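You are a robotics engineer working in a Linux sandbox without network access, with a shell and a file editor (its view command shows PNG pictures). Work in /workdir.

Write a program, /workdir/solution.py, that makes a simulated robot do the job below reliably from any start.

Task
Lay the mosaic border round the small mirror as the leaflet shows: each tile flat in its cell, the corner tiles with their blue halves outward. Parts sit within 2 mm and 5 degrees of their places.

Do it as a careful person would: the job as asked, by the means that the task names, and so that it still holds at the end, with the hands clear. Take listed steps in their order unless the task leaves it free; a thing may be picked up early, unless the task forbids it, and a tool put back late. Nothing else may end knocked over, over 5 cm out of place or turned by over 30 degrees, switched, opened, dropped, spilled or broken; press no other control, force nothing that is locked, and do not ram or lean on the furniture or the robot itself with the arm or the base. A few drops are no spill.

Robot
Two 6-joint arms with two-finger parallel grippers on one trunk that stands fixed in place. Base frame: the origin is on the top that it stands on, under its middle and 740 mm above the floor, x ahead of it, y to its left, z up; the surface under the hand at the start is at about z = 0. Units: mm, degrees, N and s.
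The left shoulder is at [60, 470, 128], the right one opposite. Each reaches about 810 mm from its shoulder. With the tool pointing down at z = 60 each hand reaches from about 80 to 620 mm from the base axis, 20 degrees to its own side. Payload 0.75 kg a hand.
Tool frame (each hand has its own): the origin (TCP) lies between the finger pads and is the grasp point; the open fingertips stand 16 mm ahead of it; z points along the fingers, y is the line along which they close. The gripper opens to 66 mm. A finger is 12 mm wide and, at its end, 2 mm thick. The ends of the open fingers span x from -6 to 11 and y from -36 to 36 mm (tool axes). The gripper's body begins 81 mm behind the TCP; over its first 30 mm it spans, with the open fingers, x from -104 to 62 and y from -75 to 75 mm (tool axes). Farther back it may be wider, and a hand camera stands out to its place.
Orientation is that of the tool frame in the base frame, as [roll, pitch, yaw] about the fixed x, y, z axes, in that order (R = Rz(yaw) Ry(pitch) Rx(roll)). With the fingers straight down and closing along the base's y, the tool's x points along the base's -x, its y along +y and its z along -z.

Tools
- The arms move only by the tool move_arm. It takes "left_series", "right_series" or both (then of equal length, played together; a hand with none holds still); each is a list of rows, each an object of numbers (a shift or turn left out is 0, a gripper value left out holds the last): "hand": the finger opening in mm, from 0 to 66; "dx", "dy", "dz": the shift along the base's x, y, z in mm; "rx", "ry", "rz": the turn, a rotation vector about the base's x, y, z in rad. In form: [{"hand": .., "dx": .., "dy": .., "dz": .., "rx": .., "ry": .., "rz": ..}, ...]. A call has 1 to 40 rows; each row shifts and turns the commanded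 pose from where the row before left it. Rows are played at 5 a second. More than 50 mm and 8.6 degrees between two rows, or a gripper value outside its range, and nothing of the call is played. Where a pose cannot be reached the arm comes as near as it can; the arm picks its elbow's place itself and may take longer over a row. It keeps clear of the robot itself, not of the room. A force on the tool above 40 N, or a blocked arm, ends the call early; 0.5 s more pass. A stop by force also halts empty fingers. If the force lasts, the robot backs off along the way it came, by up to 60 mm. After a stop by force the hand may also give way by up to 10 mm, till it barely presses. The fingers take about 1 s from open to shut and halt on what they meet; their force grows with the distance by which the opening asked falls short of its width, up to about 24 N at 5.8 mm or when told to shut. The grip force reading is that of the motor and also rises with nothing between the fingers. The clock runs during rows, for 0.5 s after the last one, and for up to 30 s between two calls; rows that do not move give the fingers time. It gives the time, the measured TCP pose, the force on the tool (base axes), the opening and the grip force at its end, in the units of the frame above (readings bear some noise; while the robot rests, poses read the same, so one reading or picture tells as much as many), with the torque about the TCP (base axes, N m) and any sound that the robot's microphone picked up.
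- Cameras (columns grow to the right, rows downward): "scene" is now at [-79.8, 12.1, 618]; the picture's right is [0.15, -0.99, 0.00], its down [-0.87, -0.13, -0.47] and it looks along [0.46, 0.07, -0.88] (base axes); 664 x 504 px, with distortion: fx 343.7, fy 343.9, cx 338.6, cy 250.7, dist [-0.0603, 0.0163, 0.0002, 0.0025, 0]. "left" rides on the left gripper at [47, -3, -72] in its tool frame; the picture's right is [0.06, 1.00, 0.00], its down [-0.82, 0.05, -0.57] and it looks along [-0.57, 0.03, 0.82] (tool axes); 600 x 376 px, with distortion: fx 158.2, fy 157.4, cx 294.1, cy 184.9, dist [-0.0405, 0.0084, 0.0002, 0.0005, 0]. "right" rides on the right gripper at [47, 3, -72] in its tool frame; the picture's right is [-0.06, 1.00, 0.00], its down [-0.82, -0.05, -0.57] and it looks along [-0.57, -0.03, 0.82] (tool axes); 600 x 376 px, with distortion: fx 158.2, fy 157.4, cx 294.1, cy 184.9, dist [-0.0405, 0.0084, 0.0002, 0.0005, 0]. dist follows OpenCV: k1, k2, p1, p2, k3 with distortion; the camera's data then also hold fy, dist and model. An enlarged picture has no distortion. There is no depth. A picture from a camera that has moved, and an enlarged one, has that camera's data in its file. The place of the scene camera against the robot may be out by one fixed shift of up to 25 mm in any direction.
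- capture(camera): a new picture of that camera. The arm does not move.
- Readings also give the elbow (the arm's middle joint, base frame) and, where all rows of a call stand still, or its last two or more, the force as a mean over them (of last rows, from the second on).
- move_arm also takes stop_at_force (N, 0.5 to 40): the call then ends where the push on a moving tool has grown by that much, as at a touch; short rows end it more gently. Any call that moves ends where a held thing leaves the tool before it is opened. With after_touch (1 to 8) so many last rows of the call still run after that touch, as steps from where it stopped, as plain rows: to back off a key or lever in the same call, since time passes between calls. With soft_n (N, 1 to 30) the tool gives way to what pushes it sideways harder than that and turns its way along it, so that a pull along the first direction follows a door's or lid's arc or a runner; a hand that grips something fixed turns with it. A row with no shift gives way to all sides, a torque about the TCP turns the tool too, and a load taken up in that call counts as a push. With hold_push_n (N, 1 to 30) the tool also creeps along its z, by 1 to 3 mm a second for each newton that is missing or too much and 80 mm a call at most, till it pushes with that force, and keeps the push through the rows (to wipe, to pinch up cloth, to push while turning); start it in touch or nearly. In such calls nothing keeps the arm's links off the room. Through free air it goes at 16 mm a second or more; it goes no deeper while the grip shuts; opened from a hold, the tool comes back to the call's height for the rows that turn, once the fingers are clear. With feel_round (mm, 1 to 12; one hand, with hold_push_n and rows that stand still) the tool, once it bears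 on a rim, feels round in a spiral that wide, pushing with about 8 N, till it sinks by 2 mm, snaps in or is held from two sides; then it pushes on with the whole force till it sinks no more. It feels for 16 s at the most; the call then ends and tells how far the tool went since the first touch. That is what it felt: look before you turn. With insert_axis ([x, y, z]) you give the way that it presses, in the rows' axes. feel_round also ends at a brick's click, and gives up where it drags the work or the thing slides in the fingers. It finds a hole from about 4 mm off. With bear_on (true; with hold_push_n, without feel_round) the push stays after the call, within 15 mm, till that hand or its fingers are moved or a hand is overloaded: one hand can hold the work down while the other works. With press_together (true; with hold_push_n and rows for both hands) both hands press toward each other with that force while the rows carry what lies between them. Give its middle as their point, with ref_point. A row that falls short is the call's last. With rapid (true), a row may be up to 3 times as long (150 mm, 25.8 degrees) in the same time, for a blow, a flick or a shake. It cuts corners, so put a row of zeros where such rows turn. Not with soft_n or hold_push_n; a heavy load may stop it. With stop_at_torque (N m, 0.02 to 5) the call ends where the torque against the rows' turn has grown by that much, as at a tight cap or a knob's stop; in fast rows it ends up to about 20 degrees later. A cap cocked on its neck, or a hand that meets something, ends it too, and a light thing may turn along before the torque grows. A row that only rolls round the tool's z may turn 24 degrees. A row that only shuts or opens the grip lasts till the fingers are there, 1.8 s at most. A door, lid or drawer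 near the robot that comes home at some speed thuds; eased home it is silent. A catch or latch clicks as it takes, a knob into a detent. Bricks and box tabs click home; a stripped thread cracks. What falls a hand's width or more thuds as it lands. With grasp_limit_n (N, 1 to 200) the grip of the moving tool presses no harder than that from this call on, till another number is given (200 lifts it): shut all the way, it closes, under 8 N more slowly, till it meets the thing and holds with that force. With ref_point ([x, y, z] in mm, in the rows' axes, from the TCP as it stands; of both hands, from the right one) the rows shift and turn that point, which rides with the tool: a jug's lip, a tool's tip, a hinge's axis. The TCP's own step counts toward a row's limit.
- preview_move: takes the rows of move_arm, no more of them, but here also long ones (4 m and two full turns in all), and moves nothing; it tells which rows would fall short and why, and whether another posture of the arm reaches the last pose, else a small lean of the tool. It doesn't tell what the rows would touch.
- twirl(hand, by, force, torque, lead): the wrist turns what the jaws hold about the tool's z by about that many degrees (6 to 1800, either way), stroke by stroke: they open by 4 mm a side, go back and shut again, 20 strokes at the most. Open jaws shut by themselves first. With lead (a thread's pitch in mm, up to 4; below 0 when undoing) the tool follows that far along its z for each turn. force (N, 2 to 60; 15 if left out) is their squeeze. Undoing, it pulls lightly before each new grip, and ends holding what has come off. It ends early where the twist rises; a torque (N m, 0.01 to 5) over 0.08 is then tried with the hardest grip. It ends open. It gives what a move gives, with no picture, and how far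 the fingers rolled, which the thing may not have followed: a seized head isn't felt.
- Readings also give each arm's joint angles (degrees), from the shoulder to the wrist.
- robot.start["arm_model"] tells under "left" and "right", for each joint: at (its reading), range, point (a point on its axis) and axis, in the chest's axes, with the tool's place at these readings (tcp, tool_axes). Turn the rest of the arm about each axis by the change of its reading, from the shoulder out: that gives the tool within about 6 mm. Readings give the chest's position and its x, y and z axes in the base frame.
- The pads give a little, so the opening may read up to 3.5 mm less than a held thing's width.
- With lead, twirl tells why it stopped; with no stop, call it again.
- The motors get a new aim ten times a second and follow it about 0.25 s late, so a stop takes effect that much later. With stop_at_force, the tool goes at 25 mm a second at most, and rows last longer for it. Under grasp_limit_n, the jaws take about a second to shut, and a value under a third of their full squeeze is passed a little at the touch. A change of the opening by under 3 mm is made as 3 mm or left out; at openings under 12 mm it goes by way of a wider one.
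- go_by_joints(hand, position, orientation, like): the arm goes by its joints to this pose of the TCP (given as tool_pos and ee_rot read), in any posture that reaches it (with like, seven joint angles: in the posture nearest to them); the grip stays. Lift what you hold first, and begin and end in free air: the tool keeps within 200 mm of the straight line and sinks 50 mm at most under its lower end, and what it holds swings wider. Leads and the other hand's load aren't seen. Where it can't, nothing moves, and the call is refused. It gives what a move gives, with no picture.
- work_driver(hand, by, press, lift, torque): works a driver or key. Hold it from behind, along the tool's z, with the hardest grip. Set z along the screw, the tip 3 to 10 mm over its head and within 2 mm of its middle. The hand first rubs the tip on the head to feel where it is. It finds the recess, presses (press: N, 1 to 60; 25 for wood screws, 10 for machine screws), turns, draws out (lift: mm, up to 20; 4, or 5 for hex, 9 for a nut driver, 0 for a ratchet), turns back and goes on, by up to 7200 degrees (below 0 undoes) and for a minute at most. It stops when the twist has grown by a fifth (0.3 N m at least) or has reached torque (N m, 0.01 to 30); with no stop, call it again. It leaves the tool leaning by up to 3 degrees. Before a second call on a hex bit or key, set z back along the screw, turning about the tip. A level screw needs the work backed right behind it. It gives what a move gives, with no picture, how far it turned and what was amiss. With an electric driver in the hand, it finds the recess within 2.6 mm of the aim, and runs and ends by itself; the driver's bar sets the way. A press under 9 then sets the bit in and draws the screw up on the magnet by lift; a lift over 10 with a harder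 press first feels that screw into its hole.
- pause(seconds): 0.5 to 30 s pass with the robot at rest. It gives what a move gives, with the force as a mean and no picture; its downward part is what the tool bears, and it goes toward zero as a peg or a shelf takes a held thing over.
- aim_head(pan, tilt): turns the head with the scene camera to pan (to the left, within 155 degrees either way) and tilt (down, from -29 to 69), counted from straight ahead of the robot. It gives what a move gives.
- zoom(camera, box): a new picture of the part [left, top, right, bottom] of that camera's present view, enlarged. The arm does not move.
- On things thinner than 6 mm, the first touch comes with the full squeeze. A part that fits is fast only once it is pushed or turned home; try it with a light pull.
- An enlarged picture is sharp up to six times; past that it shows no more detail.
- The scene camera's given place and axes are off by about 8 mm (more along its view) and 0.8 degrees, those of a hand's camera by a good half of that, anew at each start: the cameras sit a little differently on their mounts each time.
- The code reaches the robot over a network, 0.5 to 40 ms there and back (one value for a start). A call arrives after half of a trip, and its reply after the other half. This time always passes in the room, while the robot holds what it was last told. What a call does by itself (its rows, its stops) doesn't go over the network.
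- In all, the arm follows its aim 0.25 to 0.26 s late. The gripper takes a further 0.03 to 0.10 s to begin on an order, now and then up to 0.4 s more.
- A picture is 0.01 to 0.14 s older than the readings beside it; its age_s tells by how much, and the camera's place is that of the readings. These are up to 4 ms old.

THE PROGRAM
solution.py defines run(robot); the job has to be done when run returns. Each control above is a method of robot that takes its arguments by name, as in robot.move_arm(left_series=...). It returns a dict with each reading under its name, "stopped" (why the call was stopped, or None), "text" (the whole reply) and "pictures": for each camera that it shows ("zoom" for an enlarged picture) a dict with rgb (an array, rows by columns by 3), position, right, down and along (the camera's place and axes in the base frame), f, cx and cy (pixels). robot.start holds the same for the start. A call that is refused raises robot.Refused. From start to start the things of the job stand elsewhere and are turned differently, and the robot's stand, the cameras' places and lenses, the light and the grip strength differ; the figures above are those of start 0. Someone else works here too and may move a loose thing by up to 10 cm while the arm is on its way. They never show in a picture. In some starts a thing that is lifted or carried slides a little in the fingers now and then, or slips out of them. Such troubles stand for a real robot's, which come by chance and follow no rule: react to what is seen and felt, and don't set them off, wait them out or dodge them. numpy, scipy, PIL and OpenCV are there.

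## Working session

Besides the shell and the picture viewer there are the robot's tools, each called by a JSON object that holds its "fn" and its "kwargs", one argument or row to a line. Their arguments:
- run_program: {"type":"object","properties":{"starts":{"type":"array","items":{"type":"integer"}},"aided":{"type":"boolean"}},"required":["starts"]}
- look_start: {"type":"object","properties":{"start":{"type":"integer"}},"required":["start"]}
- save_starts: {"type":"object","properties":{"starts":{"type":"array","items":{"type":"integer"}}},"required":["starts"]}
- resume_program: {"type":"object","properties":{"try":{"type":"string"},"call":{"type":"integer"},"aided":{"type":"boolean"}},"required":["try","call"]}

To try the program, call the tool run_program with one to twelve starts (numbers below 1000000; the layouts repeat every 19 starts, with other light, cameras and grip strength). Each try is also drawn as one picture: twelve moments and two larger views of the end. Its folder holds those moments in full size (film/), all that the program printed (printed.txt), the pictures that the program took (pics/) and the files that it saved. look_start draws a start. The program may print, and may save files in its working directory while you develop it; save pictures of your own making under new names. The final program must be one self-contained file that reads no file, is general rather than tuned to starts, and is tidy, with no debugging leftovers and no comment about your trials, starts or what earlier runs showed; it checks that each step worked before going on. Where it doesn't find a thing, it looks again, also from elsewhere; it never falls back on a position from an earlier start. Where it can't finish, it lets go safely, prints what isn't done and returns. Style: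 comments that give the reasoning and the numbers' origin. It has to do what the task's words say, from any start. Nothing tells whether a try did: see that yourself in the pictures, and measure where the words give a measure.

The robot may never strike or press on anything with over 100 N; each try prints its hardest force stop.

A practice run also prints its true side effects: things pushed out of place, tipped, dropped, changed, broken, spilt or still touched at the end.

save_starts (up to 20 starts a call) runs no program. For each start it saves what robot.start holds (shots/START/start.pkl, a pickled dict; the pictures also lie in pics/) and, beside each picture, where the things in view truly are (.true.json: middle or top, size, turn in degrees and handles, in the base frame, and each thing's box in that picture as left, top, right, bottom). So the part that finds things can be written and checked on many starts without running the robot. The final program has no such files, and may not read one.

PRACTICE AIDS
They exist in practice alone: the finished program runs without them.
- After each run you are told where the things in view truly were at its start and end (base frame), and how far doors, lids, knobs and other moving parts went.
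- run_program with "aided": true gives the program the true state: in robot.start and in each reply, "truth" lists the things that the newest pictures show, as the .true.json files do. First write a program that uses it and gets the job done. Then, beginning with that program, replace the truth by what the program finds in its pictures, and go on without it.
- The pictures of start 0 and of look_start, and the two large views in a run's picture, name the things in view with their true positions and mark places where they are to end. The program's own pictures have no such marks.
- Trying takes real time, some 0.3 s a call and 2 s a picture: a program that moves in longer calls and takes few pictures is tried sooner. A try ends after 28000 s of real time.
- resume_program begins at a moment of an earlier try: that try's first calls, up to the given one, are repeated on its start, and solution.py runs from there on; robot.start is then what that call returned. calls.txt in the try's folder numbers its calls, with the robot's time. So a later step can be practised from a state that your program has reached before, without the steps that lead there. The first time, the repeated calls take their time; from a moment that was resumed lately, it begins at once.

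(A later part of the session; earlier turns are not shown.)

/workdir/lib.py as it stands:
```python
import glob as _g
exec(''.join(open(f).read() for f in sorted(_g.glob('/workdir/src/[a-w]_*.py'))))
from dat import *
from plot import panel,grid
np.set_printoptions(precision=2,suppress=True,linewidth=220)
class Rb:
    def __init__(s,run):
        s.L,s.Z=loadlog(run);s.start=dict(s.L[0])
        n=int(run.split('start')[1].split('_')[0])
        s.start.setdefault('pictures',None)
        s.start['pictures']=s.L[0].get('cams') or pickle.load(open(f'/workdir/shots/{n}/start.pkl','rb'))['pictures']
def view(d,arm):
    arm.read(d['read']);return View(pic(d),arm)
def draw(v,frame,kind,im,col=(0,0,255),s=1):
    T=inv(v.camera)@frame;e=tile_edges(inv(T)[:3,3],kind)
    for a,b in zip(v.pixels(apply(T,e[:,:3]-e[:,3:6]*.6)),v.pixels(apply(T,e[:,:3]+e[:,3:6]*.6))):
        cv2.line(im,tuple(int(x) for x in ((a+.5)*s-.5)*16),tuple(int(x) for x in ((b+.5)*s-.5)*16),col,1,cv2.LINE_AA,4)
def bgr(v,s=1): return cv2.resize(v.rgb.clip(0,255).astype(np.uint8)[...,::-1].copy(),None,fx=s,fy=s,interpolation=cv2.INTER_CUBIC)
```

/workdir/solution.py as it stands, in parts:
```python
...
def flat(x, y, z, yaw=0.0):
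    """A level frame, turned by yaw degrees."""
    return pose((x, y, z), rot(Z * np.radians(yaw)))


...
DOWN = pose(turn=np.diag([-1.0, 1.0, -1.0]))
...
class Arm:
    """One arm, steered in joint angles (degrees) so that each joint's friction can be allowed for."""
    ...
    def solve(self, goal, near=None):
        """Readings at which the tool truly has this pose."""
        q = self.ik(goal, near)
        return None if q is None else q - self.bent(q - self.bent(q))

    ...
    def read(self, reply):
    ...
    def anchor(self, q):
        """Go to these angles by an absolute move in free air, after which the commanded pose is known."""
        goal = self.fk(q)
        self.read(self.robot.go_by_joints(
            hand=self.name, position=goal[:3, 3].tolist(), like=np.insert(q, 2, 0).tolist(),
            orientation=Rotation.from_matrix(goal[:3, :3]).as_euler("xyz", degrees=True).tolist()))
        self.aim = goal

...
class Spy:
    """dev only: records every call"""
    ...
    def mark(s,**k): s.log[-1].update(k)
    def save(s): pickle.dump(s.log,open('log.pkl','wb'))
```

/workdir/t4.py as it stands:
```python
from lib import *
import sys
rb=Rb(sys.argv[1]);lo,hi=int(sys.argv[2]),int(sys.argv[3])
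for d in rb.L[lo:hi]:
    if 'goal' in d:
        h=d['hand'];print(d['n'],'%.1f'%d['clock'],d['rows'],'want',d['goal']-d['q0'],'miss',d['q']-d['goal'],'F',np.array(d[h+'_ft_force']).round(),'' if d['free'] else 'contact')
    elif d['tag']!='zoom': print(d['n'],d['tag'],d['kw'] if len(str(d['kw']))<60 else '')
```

```bash
cd /workdir && python3 t4.py 009_start0 80 200; grep -h "LAID\|TROUBLE" runs/009_start0/printed.txt runs/009_start3/printed.txt
```

```text
80 99.2 2 want [-0.29 -0.3   3.1   0.77 -3.57 -0.15] miss [ 0.04  0.02 -0.76 -0.09  0.51  0.15] F [10.  9.  0.] 
81 99.9 1 want [-0.04 -0.02  0.76  0.09 -0.51 -0.15] miss [ 0.05  0.07 -0.26 -0.14  0.04  0.15] F [ 9. 11. -0.] 
82 100.6 1 want [-0.05 -0.07  0.26  0.14 -0.04 -0.15] miss [ 0.04 -0.08  0.36 -0.11 -0.29  0.12] F [10. 10. -0.] 
83 101.3 1 want [-0.04  0.08 -0.36  0.11  0.29 -0.12] miss [-0.1  -0.12  0.71  0.27 -0.58 -0.49] F [-6. -7. -1.] 
84 move_arm {'right_series': [{'hand': 0.0}]}
85 103.8 4 want [-0.   -1.48 -6.74 -0.02  8.21  0.18] miss [-0.01 -0.05 -0.04  0.12  0.06  0.08] F [-1. -2. -4.] 
87 111.4 35 want [  7.65 -11.76  24.93  -1.57 -13.79 268.67] miss [-0.04  0.22 -0.03 -0.34  0.03  0.08] F [3. 2. 2.] 
89 112.2 1 want [-0.18  0.01  0.2   0.6  -0.32 -0.27] miss [-0.06  0.03  0.45 -0.01 -0.46 -0.14] F [ 3.  2. -1.] 
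90 112.9 1 want [ 0.06 -0.03 -0.45  0.01  0.46  0.14] miss [ 0.04 -0.46  0.32 -0.   -0.2  -0.03] F [-1. -1. -4.] 
91 113.7 1 want [-0.04  0.46 -0.32  0.    0.2   0.03] miss [ 0.   -0.02  0.04  0.07  0.05  0.11] F [-4. -6. -0.] 
92 114.7 2 want [ 0.    0.67  0.98 -0.06 -1.72 -0.1 ] miss [-0.02  0.31 -0.63  0.08  0.39 -0.15] F [0. 2. 2.] 
94 115.6 1 want [ 0.    0.    0.   -0.08  0.23  0.01] miss [-0.02 -0.01  0.16  0.    0.06 -0.01] F [-1. -2. -1.] 
95 116.3 1 want [ 0.    0.    0.    0.05 -0.24 -0.03] miss [ 0.02  0.01 -0.03 -0.09 -0.37  0.05] F [ 3.  5. -1.] 
96 117.1 1 want [ 0.    0.    0.    0.03  0.41 -0.02] miss [-0.   -0.01 -0.01  0.01 -0.12  0.01] F [ 2.  3. -0.] 
98 117.8 1 want [ 0.    0.    0.   -0.03  0.17 -0.05] miss [-0.02  0.01 -0.03  0.01  0.2   0.03] F [ 1. -0. -2.] 
99 118.6 1 want [ 0.    0.    0.    0.04 -0.17 -0.07] miss [-0.02  0.02 -0.07  0.04  0.28  0.02] F [-3. -3. -2.] 
100 119.3 1 want [ 0.    0.    0.    0.02 -0.2  -0.06] miss [ 0.03 -0.03  0.01 -0.1   0.16  0.11] F [-2. -3. -1.] 
102 120.0 1 want [ 0.    0.    0.   -0.01 -0.27  0.12] miss [-0.01  0.    0.05  0.1  -0.58 -0.07] F [2. 5. 0.] 
103 120.8 1 want [ 0.    0.    0.   -0.06  0.53  0.04] miss [ 0.02  0.02 -0.06 -0.22  0.06  0.26] F [ 1.  1. -1.] 
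104 121.5 1 want [ 0.    0.    0.    0.18  0.01 -0.23] miss [-0.   -0.03  0.06  0.05  0.01 -0.24] F [ 2.  2. -1.] 
106 122.3 1 want [0.   0.51 0.   0.   0.   0.  ] miss [ 0.03 -0.04  0.09  0.01 -0.06  0.02] F [-2. -3.  1.] contact
108 123.0 1 want [0. 0. 0. 0. 0. 0.] miss [-0.03  0.05 -0.04  0.17  0.11  0.02] F [ 2.  1. -1.] contact
109 move_arm {'right_series': [{'hand': 38.0}]}
110 124.9 2 want [-0.   -0.84 -1.26 -0.    2.11  0.01] miss [ 0.   -0.44  0.49  0.03 -0.27 -0.06] F [-1. -2. -4.] 
112 130.5 25 want [ -17.09  -18.27   26.08    0.07   -8.82 -197.72] miss [ 0.05 -0.22  0.19 -0.13 -0.68  0.32] F [ 4.  3. -2.] 
114 131.5 2 want [-0.51  3.51  1.45  0.06 -4.56 -1.08] miss [ 0.13  0.12  0.09  0.03 -0.1   0.04] F [0. 1. 2.] 
115 132.2 1 want [-0.13 -0.12 -0.09 -0.03  0.1  -0.04] miss [-0.15  0.04  0.09  0.04  0.   -0.35] F [-2.  0. -4.] 
117 133.3 2 want [ 0.2   1.38  0.6  -0.16 -1.72  0.53] miss [-0.04 -0.02 -0.05  0.11  0.09  0.02] F [1. 2. 2.] 
118 move_arm {'right_series': [{'hand': 0.0}]}
119 135.6 3 want [ 0.   -3.83 -3.75  0.    7.58 -0.01] miss [-0.02 -0.02  0.11 -0.17 -0.04  0.2 ] F [-0. -1. -4.] 
121 139.2 15 want [ 35.09   4.44  -4.55  -2.27   1.02 -54.36] miss [-0.02  0.25 -0.46  0.17  0.29  0.02] F [0. 1. 2.] 
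123 139.9 1 want [-0.07 -0.09  0.97  0.64 -1.1  -0.35] miss [ 0.01 -0.12 -0.06 -0.23 -0.11 -0.36] F [ 3.  8. -0.] 
124 140.7 1 want [-0.01  0.12  0.06  0.23  0.11  0.36] miss [-0.02  0.01  0.29  0.21 -0.24  0.15] F [0. 1. 2.] 
125 141.4 1 want [ 0.02 -0.01 -0.29 -0.21  0.24 -0.15] miss [-0.01  0.07  0.08  0.04  0.07  0.13] F [-2. -5. -2.] 
126 142.3 2 want [ 0.01  0.78  0.81 -0.06 -1.81 -0.07] miss [ 0.    0.04 -0.38 -0.08  0.3  -0.15] F [0. 2. 3.] 
128 143.1 1 want [0.   0.29 0.   0.01 0.03 0.21] miss [-0.03  0.16  0.03  0.05 -0.06  0.04] F [-1. -3. -0.] 
130 143.8 1 want [ 0.   -0.22  0.    0.02  0.1  -0.07] miss [-0.01 -0.25  0.01 -0.08 -0.09 -0.11] F [ 1.  6. -2.] 
131 144.6 1 want [0.   0.24 0.   0.09 0.08 0.1 ] miss [ 0.05  0.05 -0.01 -0.1  -0.03  0.45] F [-0. -1.  1.] 
132 145.3 1 want [ 0.    0.    0.   -0.01  0.05 -0.36] miss [-0.03  0.06  0.01  0.01  0.19 -0.47] F [ 0. -1. -1.] 
134 146.0 1 want [ 0.    0.    0.    0.04 -0.27  0.37] miss [ 0.04 -0.   -0.04  0.17  0.06  0.08] F [ 1.  2. -0.] 
135 146.8 1 want [ 0.    0.    0.   -0.25 -0.01 -0.02] miss [ 0.01 -0.06  0.09  0.22 -0.25  0.04] F [1. 3. 1.] 
136 147.5 1 want [ 0.    0.    0.   -0.23  0.13 -0.02] miss [-0.06 -0.01 -0.   -0.01 -0.09 -0.23] F [1. 2. 0.] 
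138 148.3 1 want [0.   0.   0.   0.15 0.12 0.3 ] miss [ 0.01  0.09 -0.14 -0.19  0.35 -0.07] F [-0.  0. -0.] 
139 149.0 1 want [ 0.    0.    0.    0.16 -0.17  0.1 ] miss [ 0.   -0.05  0.1   0.12 -0.01  0.19] F [ 0.  0. -0.] 
140 149.7 1 want [ 0.    0.    0.   -0.12 -0.12 -0.19] miss [ 0.   -0.02  0.02 -0.4  -0.04  0.2 ] F [-0.  0. -1.] 
142 150.5 1 want [ 0.    0.    0.    0.35 -0.02 -0.13] miss [ 0.03 -0.02 -0.06 -0.03 -0.13  0.13] F [0. 3. 0.] 
143 151.2 1 want [ 0.    0.    0.   -0.04  0.21 -0.07] miss [-0.04  0.04 -0.02  0.14  0.12 -0.31] F [ 1.  0. -2.] 
144 151.9 1 want [ 0.    0.    0.   -0.06 -0.1   0.24] miss [ 0.01 -0.01 -0.01 -0.04  0.08  0.21] F [ 1.  0. -1.] 
146 152.7 1 want [ 0.    0.    0.    0.08 -0.09 -0.18] miss [-0.01 -0.04  0.07  0.23 -0.16 -0.36] F [-0.  3.  1.] 
147 153.4 1 want [ 0.    0.    0.   -0.21  0.07  0.35] miss [ 0.02  0.07 -0.11 -0.17  0.07  0.13] F [-0. -2. -2.] 
148 154.1 1 want [ 0.    0.    0.    0.12  0.07 -0.1 ] miss [-0.    0.02 -0.03 -0.02 -0.02  0.15] F [ 1.  3. -0.] 
149 154.9 1 want [0.   0.62 0.   0.   0.   0.  ] miss [-0.01 -0.13  0.16  0.04 -0.11 -0.02] F [-1.  0.  3.] contact
151 155.6 1 want [0. 0. 0. 0. 0. 0.] miss [-0.01  0.01  0.    0.1   0.02 -0.05] F [ 0.  3. -1.] contact
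152 move_arm {'right_series': [{'hand': 38.0}]}
153 157.5 2 want [ 0.   -1.09 -1.12  0.03  2.21 -0.07] miss [ 0.01 -0.2   0.4   0.01 -0.3  -0.25] F [ 0.  0. -5.] 
155 163.3 26 want [-60.06 -26.38   1.5    1.74  23.57 117.89] miss [-0.03 -0.22  0.44  0.11 -0.48 -0.14] F [-6. -2. -5.] 
156 167.4 18 want [  10.32    7.62   21.92   -0.03  -30.3  -117.49] miss [-0.08 -0.45 -0.01  0.27  0.44  0.01] F [ 1. -0.  3.] 
158 169.7 8 want [-11.67  -5.39  10.79  26.01 -12.76 -28.93] miss [-0.17  0.21 -0.26 -0.12  0.23 -0.22] F [ 6. -1.  0.] 
160 170.9 3 want [-0.84  3.81  3.09  4.79 -5.6  -6.16] miss [ 0.12 -0.17  0.1  -0.3  -0.16  0.25] F [ 1. -0.  3.] 
162 172.1 2 want [ 0.5   1.5   1.63  1.36 -3.96 -1.39] miss [-0.19  0.13 -0.01  0.62  0.16 -0.79] F [1. 2. 3.] 
163 move_arm {'left_series': [{'hand': 0.0}]}
164 174.1 3 want [ 0.   -6.05 -3.64 -4.97  8.4   6.94] miss [ 0.29  0.09  0.13 -0.24 -0.22  0.55] F [-1.  0. -4.] 
166 177.1 12 want [ 18.69   0.17   4.84 -33.17  -6.08 -11.49] miss [-0.19 -0.24 -0.12  0.67  0.16 -0.87] F [-0. -0.  4.] 
167 178.1 2 want [ 0.19  1.89  1.03 -0.98 -2.7   1.28] miss [ 0.22 -0.29 -0.08 -0.28  0.16 -0.01] F [-2.  2. 10.] 
168 178.8 1 want [0. 0. 0. 0. 0. 0.] miss [-0.01  0.01 -0.02  0.    0.   -0.01] F [-3.  0.  3.] contact
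169 move_arm {'left_series': [{'hand': 42.0}]}
170 180.8 3 want [-0.   -5.64 -4.01  1.01  9.59 -1.42] miss [ 0.07  0.35  0.18 -0.2  -0.21  0.35] F [ 0.  0. -5.] 
171 182.4 5 want [-2.87  5.31 -7.59  5.63 11.17 -5.87] miss [-0.08 -0.04  0.07 -0.13 -0.07 -0.11] F [-4.  2. -0.] 
173 183.4 2 want [-0.26  3.74  2.2   0.96 -5.62 -1.25] miss [ 0.17 -0.23  0.01 -0.13 -0.08  0.35] F [-1. -1.  3.] 
175 184.4 2 want [-0.05  1.85  1.02 -0.08 -2.68 -0.14] miss [-0.17  0.06 -0.05  0.1   0.01 -0.39] F [ 1. -1.  2.] 
176 move_arm {'left_series': [{'hand': 0.0}]}
177 186.7 3 want [ 0.   -4.98 -3.85 -0.07  8.83  0.13] miss [ 0.02  0.07  0.09 -0.01  0.32  0.4 ] F [-1.  1. -4.] 
179 192.5 26 want [ 26.71  31.41 -44.92  -0.44  12.52 204.91] miss [ 0.18  0.22 -0.32 -0.36  0.14  0.15] F [1. 0. 3.] 
181 193.2 1 want [-1.08  0.48 -0.19  1.78  0.16 -1.31] miss [-0.1  -0.04  0.21  0.2  -0.14 -0.38] F [-5.  6. -1.] 
182 194.2 2 want [ 0.11  0.7   0.81 -0.19 -1.56  0.34] miss [ 0.06  0.02 -0.07 -0.11  0.24  0.56] F [0. 1. 1.] 
184 194.9 1 want [ 0.    0.    0.   -0.08 -0.29 -0.38] miss [-0.03  0.13 -0.01  0.08  0.2   0.04] F [-1.  1. -1.] 
185 195.7 1 want [ 0.    0.    0.   -0.02 -0.19 -0.09] miss [ 0.02 -0.03 -0.01 -0.08  0.03  0.03] F [-3.  4. -1.] 
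187 196.4 1 want [0.   0.54 0.   0.   0.   0.  ] miss [-0.02  0.05 -0.15  0.12 -0.09 -0.08] F [-4.  5.  1.] contact
189 197.2 1 want [0. 0. 0. 0. 0. 0.] miss [-0.02 -0.04  0.07 -0.01 -0.18  0.07] F [-0.  2. -1.] contact
190 move_arm {'left_series': [{'hand': 38.0}]}
191 199.2 2 want [ 0.   -0.89 -1.24 -0.02  2.13  0.07] miss [ 0.01 -0.5   0.24  0.02 -0.59 -0.05] F [-1. -1. -3.] 
193 202.9 15 want [  -9.77  -55.95   69.52   -1.76  -13.02 -105.55] miss [ 0.19  0.02  0.11 -0.43 -0.72  0.08] F [ 4. -5. -1.] 
195 move_arm {'left_series': [{'hand': 42.0}]}
196 207.5 16 want [ -7.55  36.92 -79.32   0.52  42.83  91.49] miss [-0.15 -0.18  0.67  0.61 -0.37 -0.05] F [-7.  4. -5.] 
198 209.1 5 want [18.85 -5.24  6.92 -0.6  -1.82 18.74] miss [-0.   -0.29  0.09 -0.2  -0.17  0.2 ] F [ 5. -6.  4.] 
TROUBLE stopped in row 2 (right hand): the held thing left the tool; the commanded pose is now the measured one
   LAID (5, 0) [-0.55  0.14 -0.29] [-1.35 -0.71  0.38] 0.89 TRUE tilt 0 z [22.0, 33.0]
   LAID (0, 0) [ 0.04 -0.32 -1.22] [ 0.02  0.55 -0.11] 0.96 TRUE tilt 0 z [22.0, 33.0]
   LAID (5, 4) [ 0.38 -0.64 -0.16] [-0.31 -4.09 -0.26] 0.89 TRUE tilt 0 z [22.0, 33.0]
TROUBLE the tile isn't where it was
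TROUBLE the tile isn't where it was
TROUBLE the tile isn't where it was
TROUBLE the tile isn't where it was
TROUBLE the tile isn't where it was
TROUBLE the tile isn't where it was
   LAID (4, 4) [-0.27  0.04  0.02] [ 0.34 -0.49  0.03] 0.98 TRUE tilt 0 z [22.0, 33.0]
TROUBLE stopped in row 8 (left hand): the held thing left the tool; the commanded pose is now the measured one
TROUBLE the fingers have missed the tile
   LAID (4, 0) [-0.43 -0.02  1.43] [-0.73  0.39  0.69] 0.96 TRUE tilt 0 z [22.0, 33.0]
TROUBLE the fingers have missed the tile
TROUBLE the tile isn't where it was
   LAID (1, 0) [-0.32 -0.49 -0.16] [-0.27  0.4   0.05] 0.94 TRUE tilt 0 z [22.0, 33.0]
TROUBLE the tile isn't where it was
TROUBLE the tile isn't where it was
TROUBLE the tile isn't where it was
   LAID (2, 0) [-0.41  0.08  1.19] [-0.15  0.83 -0.16] 0.95 TRUE tilt 0 z [22.0, 33.0]
   LAID (0, 1) [-0.44 -0.77 -1.71] [-0.55 -0.99 -0.55] 0.93 TRUE tilt 0 z [22.0, 33.0]
TROUBLE stopped in row 3 (left hand): the held thing left the tool; the commanded pose is now the measured one
   LAID (5, 3) [ 0.54  0.69 -0.24] [ 0.45  0.34 -0.17] 0.88 TRUE tilt 0 z [22.0, 33.0]
TROUBLE the fingers have missed the tile
   LAID (3, 4) [-0.29  0.51  0.08] [ 0.65 -0.27 -0.12] 0.96 TRUE tilt 0 z [22.0, 33.0]
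   LAID (2, 4) [1.05 0.22 0.33] [ 0.24  0.06 -0.34] 0.91 TRUE tilt 0 z [22.0, 33.0]
TROUBLE stopped in row 1 (left hand): the held thing left the tool; the commanded pose is now the measured one
TROUBLE stopped in row 1 (right hand): the force on the tool passed its limit at 40 N (the readings are from after the stop); the commanded pose is now the measured one
TROUBLE stopped in row 1 (right hand): the force on the tool passed its limit at 43 N (the readings are from after the stop); the commanded pose is now the measured one
TROUBLE the tile isn't where it was
TROUBLE the tile isn't where it was
TROUBLE the tile isn't where it was
TROUBLE the tile isn't where it was
TROUBLE the tile isn't where it was
TROUBLE the tile isn't where it was
   LAID (5, 1) [0.47 0.05 0.17] [-0.2  -0.32  0.08] 0.93 TRUE tilt 0 z [22.0, 33.0]
   LAID (0, 3) [-0.07 -0.51  0.06] [ 0.63  0.12 -0.09] 0.90 TRUE tilt 0 z [22.0, 33.0]
   LAID (5, 4) [-0.96  1.29  2.58] [ -1.37 -10.26  -0.79] 0.70 TRUE tilt 8 z [22.0, 38.0]
   LAID (5, 0) [ 0.42  0.22 -0.94] [-0.71 -1.04  0.09] 0.89 TRUE tilt 0 z [22.0, 33.0]
   LAID (0, 0) [-0.89 -0.3  -0.12] [-1.74  1.75  0.79] 0.96 TRUE tilt 0 z [22.0, 33.0]
   LAID (0, 4) [-1.    0.03  0.23] [2.57 7.67 0.87] 0.80 TRUE tilt 0 z [22.0, 33.0]
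   LAID (1, 4) [ 3.14 -0.88  4.41] [-0.26 -4.16 -0.42] 0.93 TRUE tilt 0 z [22.0, 33.0]
   LAID (4, 0) [ 0.19  0.25 -2.07] [ 1.11 -1.91  0.79] 0.90 TRUE tilt 0 z [22.0, 33.0]
   LAID (1, 0) [ 0.4  -0.19 -0.15] [-2.05  0.1   0.5 ] 0.98 TRUE tilt 0 z [22.0, 33.0]
TROUBLE stopped in row 1 (left hand): the force on the tool passed its limit at 40 N (the readings are from after the stop); the commanded pose is now the measured one
TROUBLE the tile isn't where it was
TROUBLE the tile isn't where it was
TROUBLE the tile isn't where it was
   LAID (4, 4) [-0.68 -0.39 -0.53] [ 0.8   0.43 -0.78] 0.86 TRUE tilt 0 z [22.0, 33.0]
TROUBLE the fingers have missed the tile
TROUBLE the fingers have missed the tile
   LAID (0, 1) [ 0.2  -0.66 -0.59] [-1.57 -1.03  0.6 ] 0.94 TRUE tilt 0 z [22.0, 33.0]
TROUBLE the board isn't where it was
TROUBLE stopped in row 2 (left hand): the held thing left the tool; the commanded pose is now the measured one
TROUBLE the fingers have missed the tile
TROUBLE the tile isn't where it was
TROUBLE stopped in row 2 (left hand): the held thing left the tool; the commanded pose is now the measured one
TROUBLE the fingers have missed the tile
TROUBLE stopped in row 1 (left hand): the force on the tool passed its limit at 40 N (the readings are from after the stop); the commanded pose is now the measured one
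TROUBLE the board isn't where it was
TROUBLE the board isn't where it was
TROUBLE the arm fell short
TROUBLE the tile isn't where it was
TROUBLE the tile isn't where it was
   LAID (5, 2) [-0.85  0.27  0.38] [-2.42 -0.53  0.21] 0.91 TRUE tilt 0 z [22.0, 33.0]
TROUBLE the fingers have missed the tile
TROUBLE stopped in row 1 (right hand): the force on the tool passed its limit at 41 N (the readings are from after the stop); the commanded pose is now the measured one
TROUBLE the tile isn't where it was
TROUBLE the tile isn't where it was
TROUBLE the tile isn't where it was
   LAID (0, 3) [-0.4  -0.47  0.86] [ 1.99 -0.05  0.06] 0.98 TRUE tilt 0 z [22.0, 33.0]
   LAID (5, 1) [-0.73 -0.   -0.28] [-1.64 -0.33 -0.15] 0.99 TRUE tilt 0 z [22.0, 33.0]
```

```bash
cd /workdir && mkdir -p exp && cat > exp/e1.py <<'EOF'

def run(robot):
    robot=Spy(robot)
    try:
        arms=[Arm(robot,n) for n in ('left','right')]
        arms[1].anchor(arms[1].solve(flat(400,-400,240)@DOWN))
        a=arms[0]
        q0=a.solve(flat(300,80,110)@DOWN)
        a.anchor(q0)
        def mv(rows,tag):
            a.read(robot.move_arm(left_series=rows)); robot.mark(exp=tag,q=a.q)
        def gj(q,tag):
            a.anchor(q); robot.mark(exp=tag,q=a.q,aimq=q)
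        for i in range(10): mv([{'dz':0.0}],'zero')
        for i in range(20): mv([{'dz':0.01*(-1)**i}],'tiny')
        gj(q0,'re')
        for i in range(20): mv([{'dz':0.01*(-1)**i}]*8,'tiny8')
        gj(q0,'re')
        for i in range(20): mv([{'rz':0.0001*(-1)**i}],'tinyr')
        gj(q0,'re')
        for i in range(20): mv([{'dz':5.0*(-1)**i}],'z5')
        for i in range(10): gj(q0,'same')
        for j,s in ((4,.06),(3,.06),(5,.08),(1,.2),(0,.05)):
            q=q0.copy()
            for d in [1]*10+[-1]*20+[1]*10:
                q=q.copy();q[j]+=d*s; gj(q,'j%d'%j)
    finally: robot.save()
EOF
cat src/[a-x]_*.py exp/e1.py > solution.py
```

```text
(no output)
```

{"fn": "run_program", "kwargs": {
  "starts": [0],
  "aided": true
}}

```text
start 0: the program ran to its end; ended at 251 s after 305 calls; force stops 0; side effects: none; picture: runs/010_start0/film.png
truly, at the start (base frame, mm): small mirror board middle [290.0, 13.0, 17.0], turned -2.0 degrees; two-colour corner tile middle [210.0, 333.0, 13.0], turned -26.0 degrees; two-colour corner tile middle [405.0, -213.0, 16.0], turned -91.0 degrees; two-colour corner tile middle [447.0, -58.0, 16.0], turned -11.0 degrees; two-colour corner tile middle [388.0, 337.0, 14.0], turned 45.0 degrees; teal mosaic tile middle [422.0, 227.0, 16.0], turned -138.0 degrees; yellow mosaic tile middle [235.0, 216.0, 16.0], turned 108.0 degrees; blue mosaic tile middle [441.0, -157.0, 16.0], turned -62.0 degrees; teal mosaic tile middle [206.0, -204.0, 12.0], turned 80.0 degrees; yellow mosaic tile middle [384.0, -159.0, 16.0], turned 46.0 degrees; blue mosaic tile middle [216.0, 283.0, 16.0], turned -5.0 degrees; white mosaic tile middle [427.0, 146.0, 16.0], turned 113.0 degrees; teal mosaic tile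 middle [311.0, -291.0, 16.0], turned -50.0 degrees; yellow mosaic tile middle [265.0, -129.0, 16.0], turned 63.0 degrees; blue mosaic tile middle [335.0, 229.0, 16.0], turned -86.0 degrees; teal mosaic tile middle [335.0, 163.0, 16.0], turned -99.0 degrees
truly, at the end (base frame, mm): small mirror board middle [290.0, 13.0, 17.0], turned -2.0 degrees; two-colour corner tile middle [210.0, 333.0, 13.0], turned -26.0 degrees; two-colour corner tile middle [405.0, -213.0, 16.0], turned -91.0 degrees; two-colour corner tile middle [447.0, -58.0, 16.0], turned -11.0 degrees; two-colour corner tile middle [388.0, 337.0, 14.0], turned 45.0 degrees; teal mosaic tile middle [422.0, 227.0, 16.0], turned -138.0 degrees; yellow mosaic tile middle [235.0, 216.0, 16.0], turned 108.0 degrees; blue mosaic tile middle [441.0, -157.0, 16.0], turned -62.0 degrees; teal mosaic tile middle [206.0, -204.0, 12.0], turned 80.0 degrees; yellow mosaic tile middle [384.0, -159.0, 16.0], turned 46.0 degrees; blue mosaic tile middle [216.0, 283.0, 16.0], turned -5.0 degrees; white mosaic tile middle [427.0, 146.0, 16.0], turned 113.0 degrees; teal mosaic tile middle [311.0, -291.0, 16.0], turned -50.0 degrees; yellow mosaic tile middle [265.0, -129.0, 16.0], turned 63.0 degrees; blue mosaic tile middle [335.0, 229.0, 16.0], turned -86.0 degrees; teal mosaic tile middle [335.0, 163.0, 16.0], turned -99.0 degrees
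```

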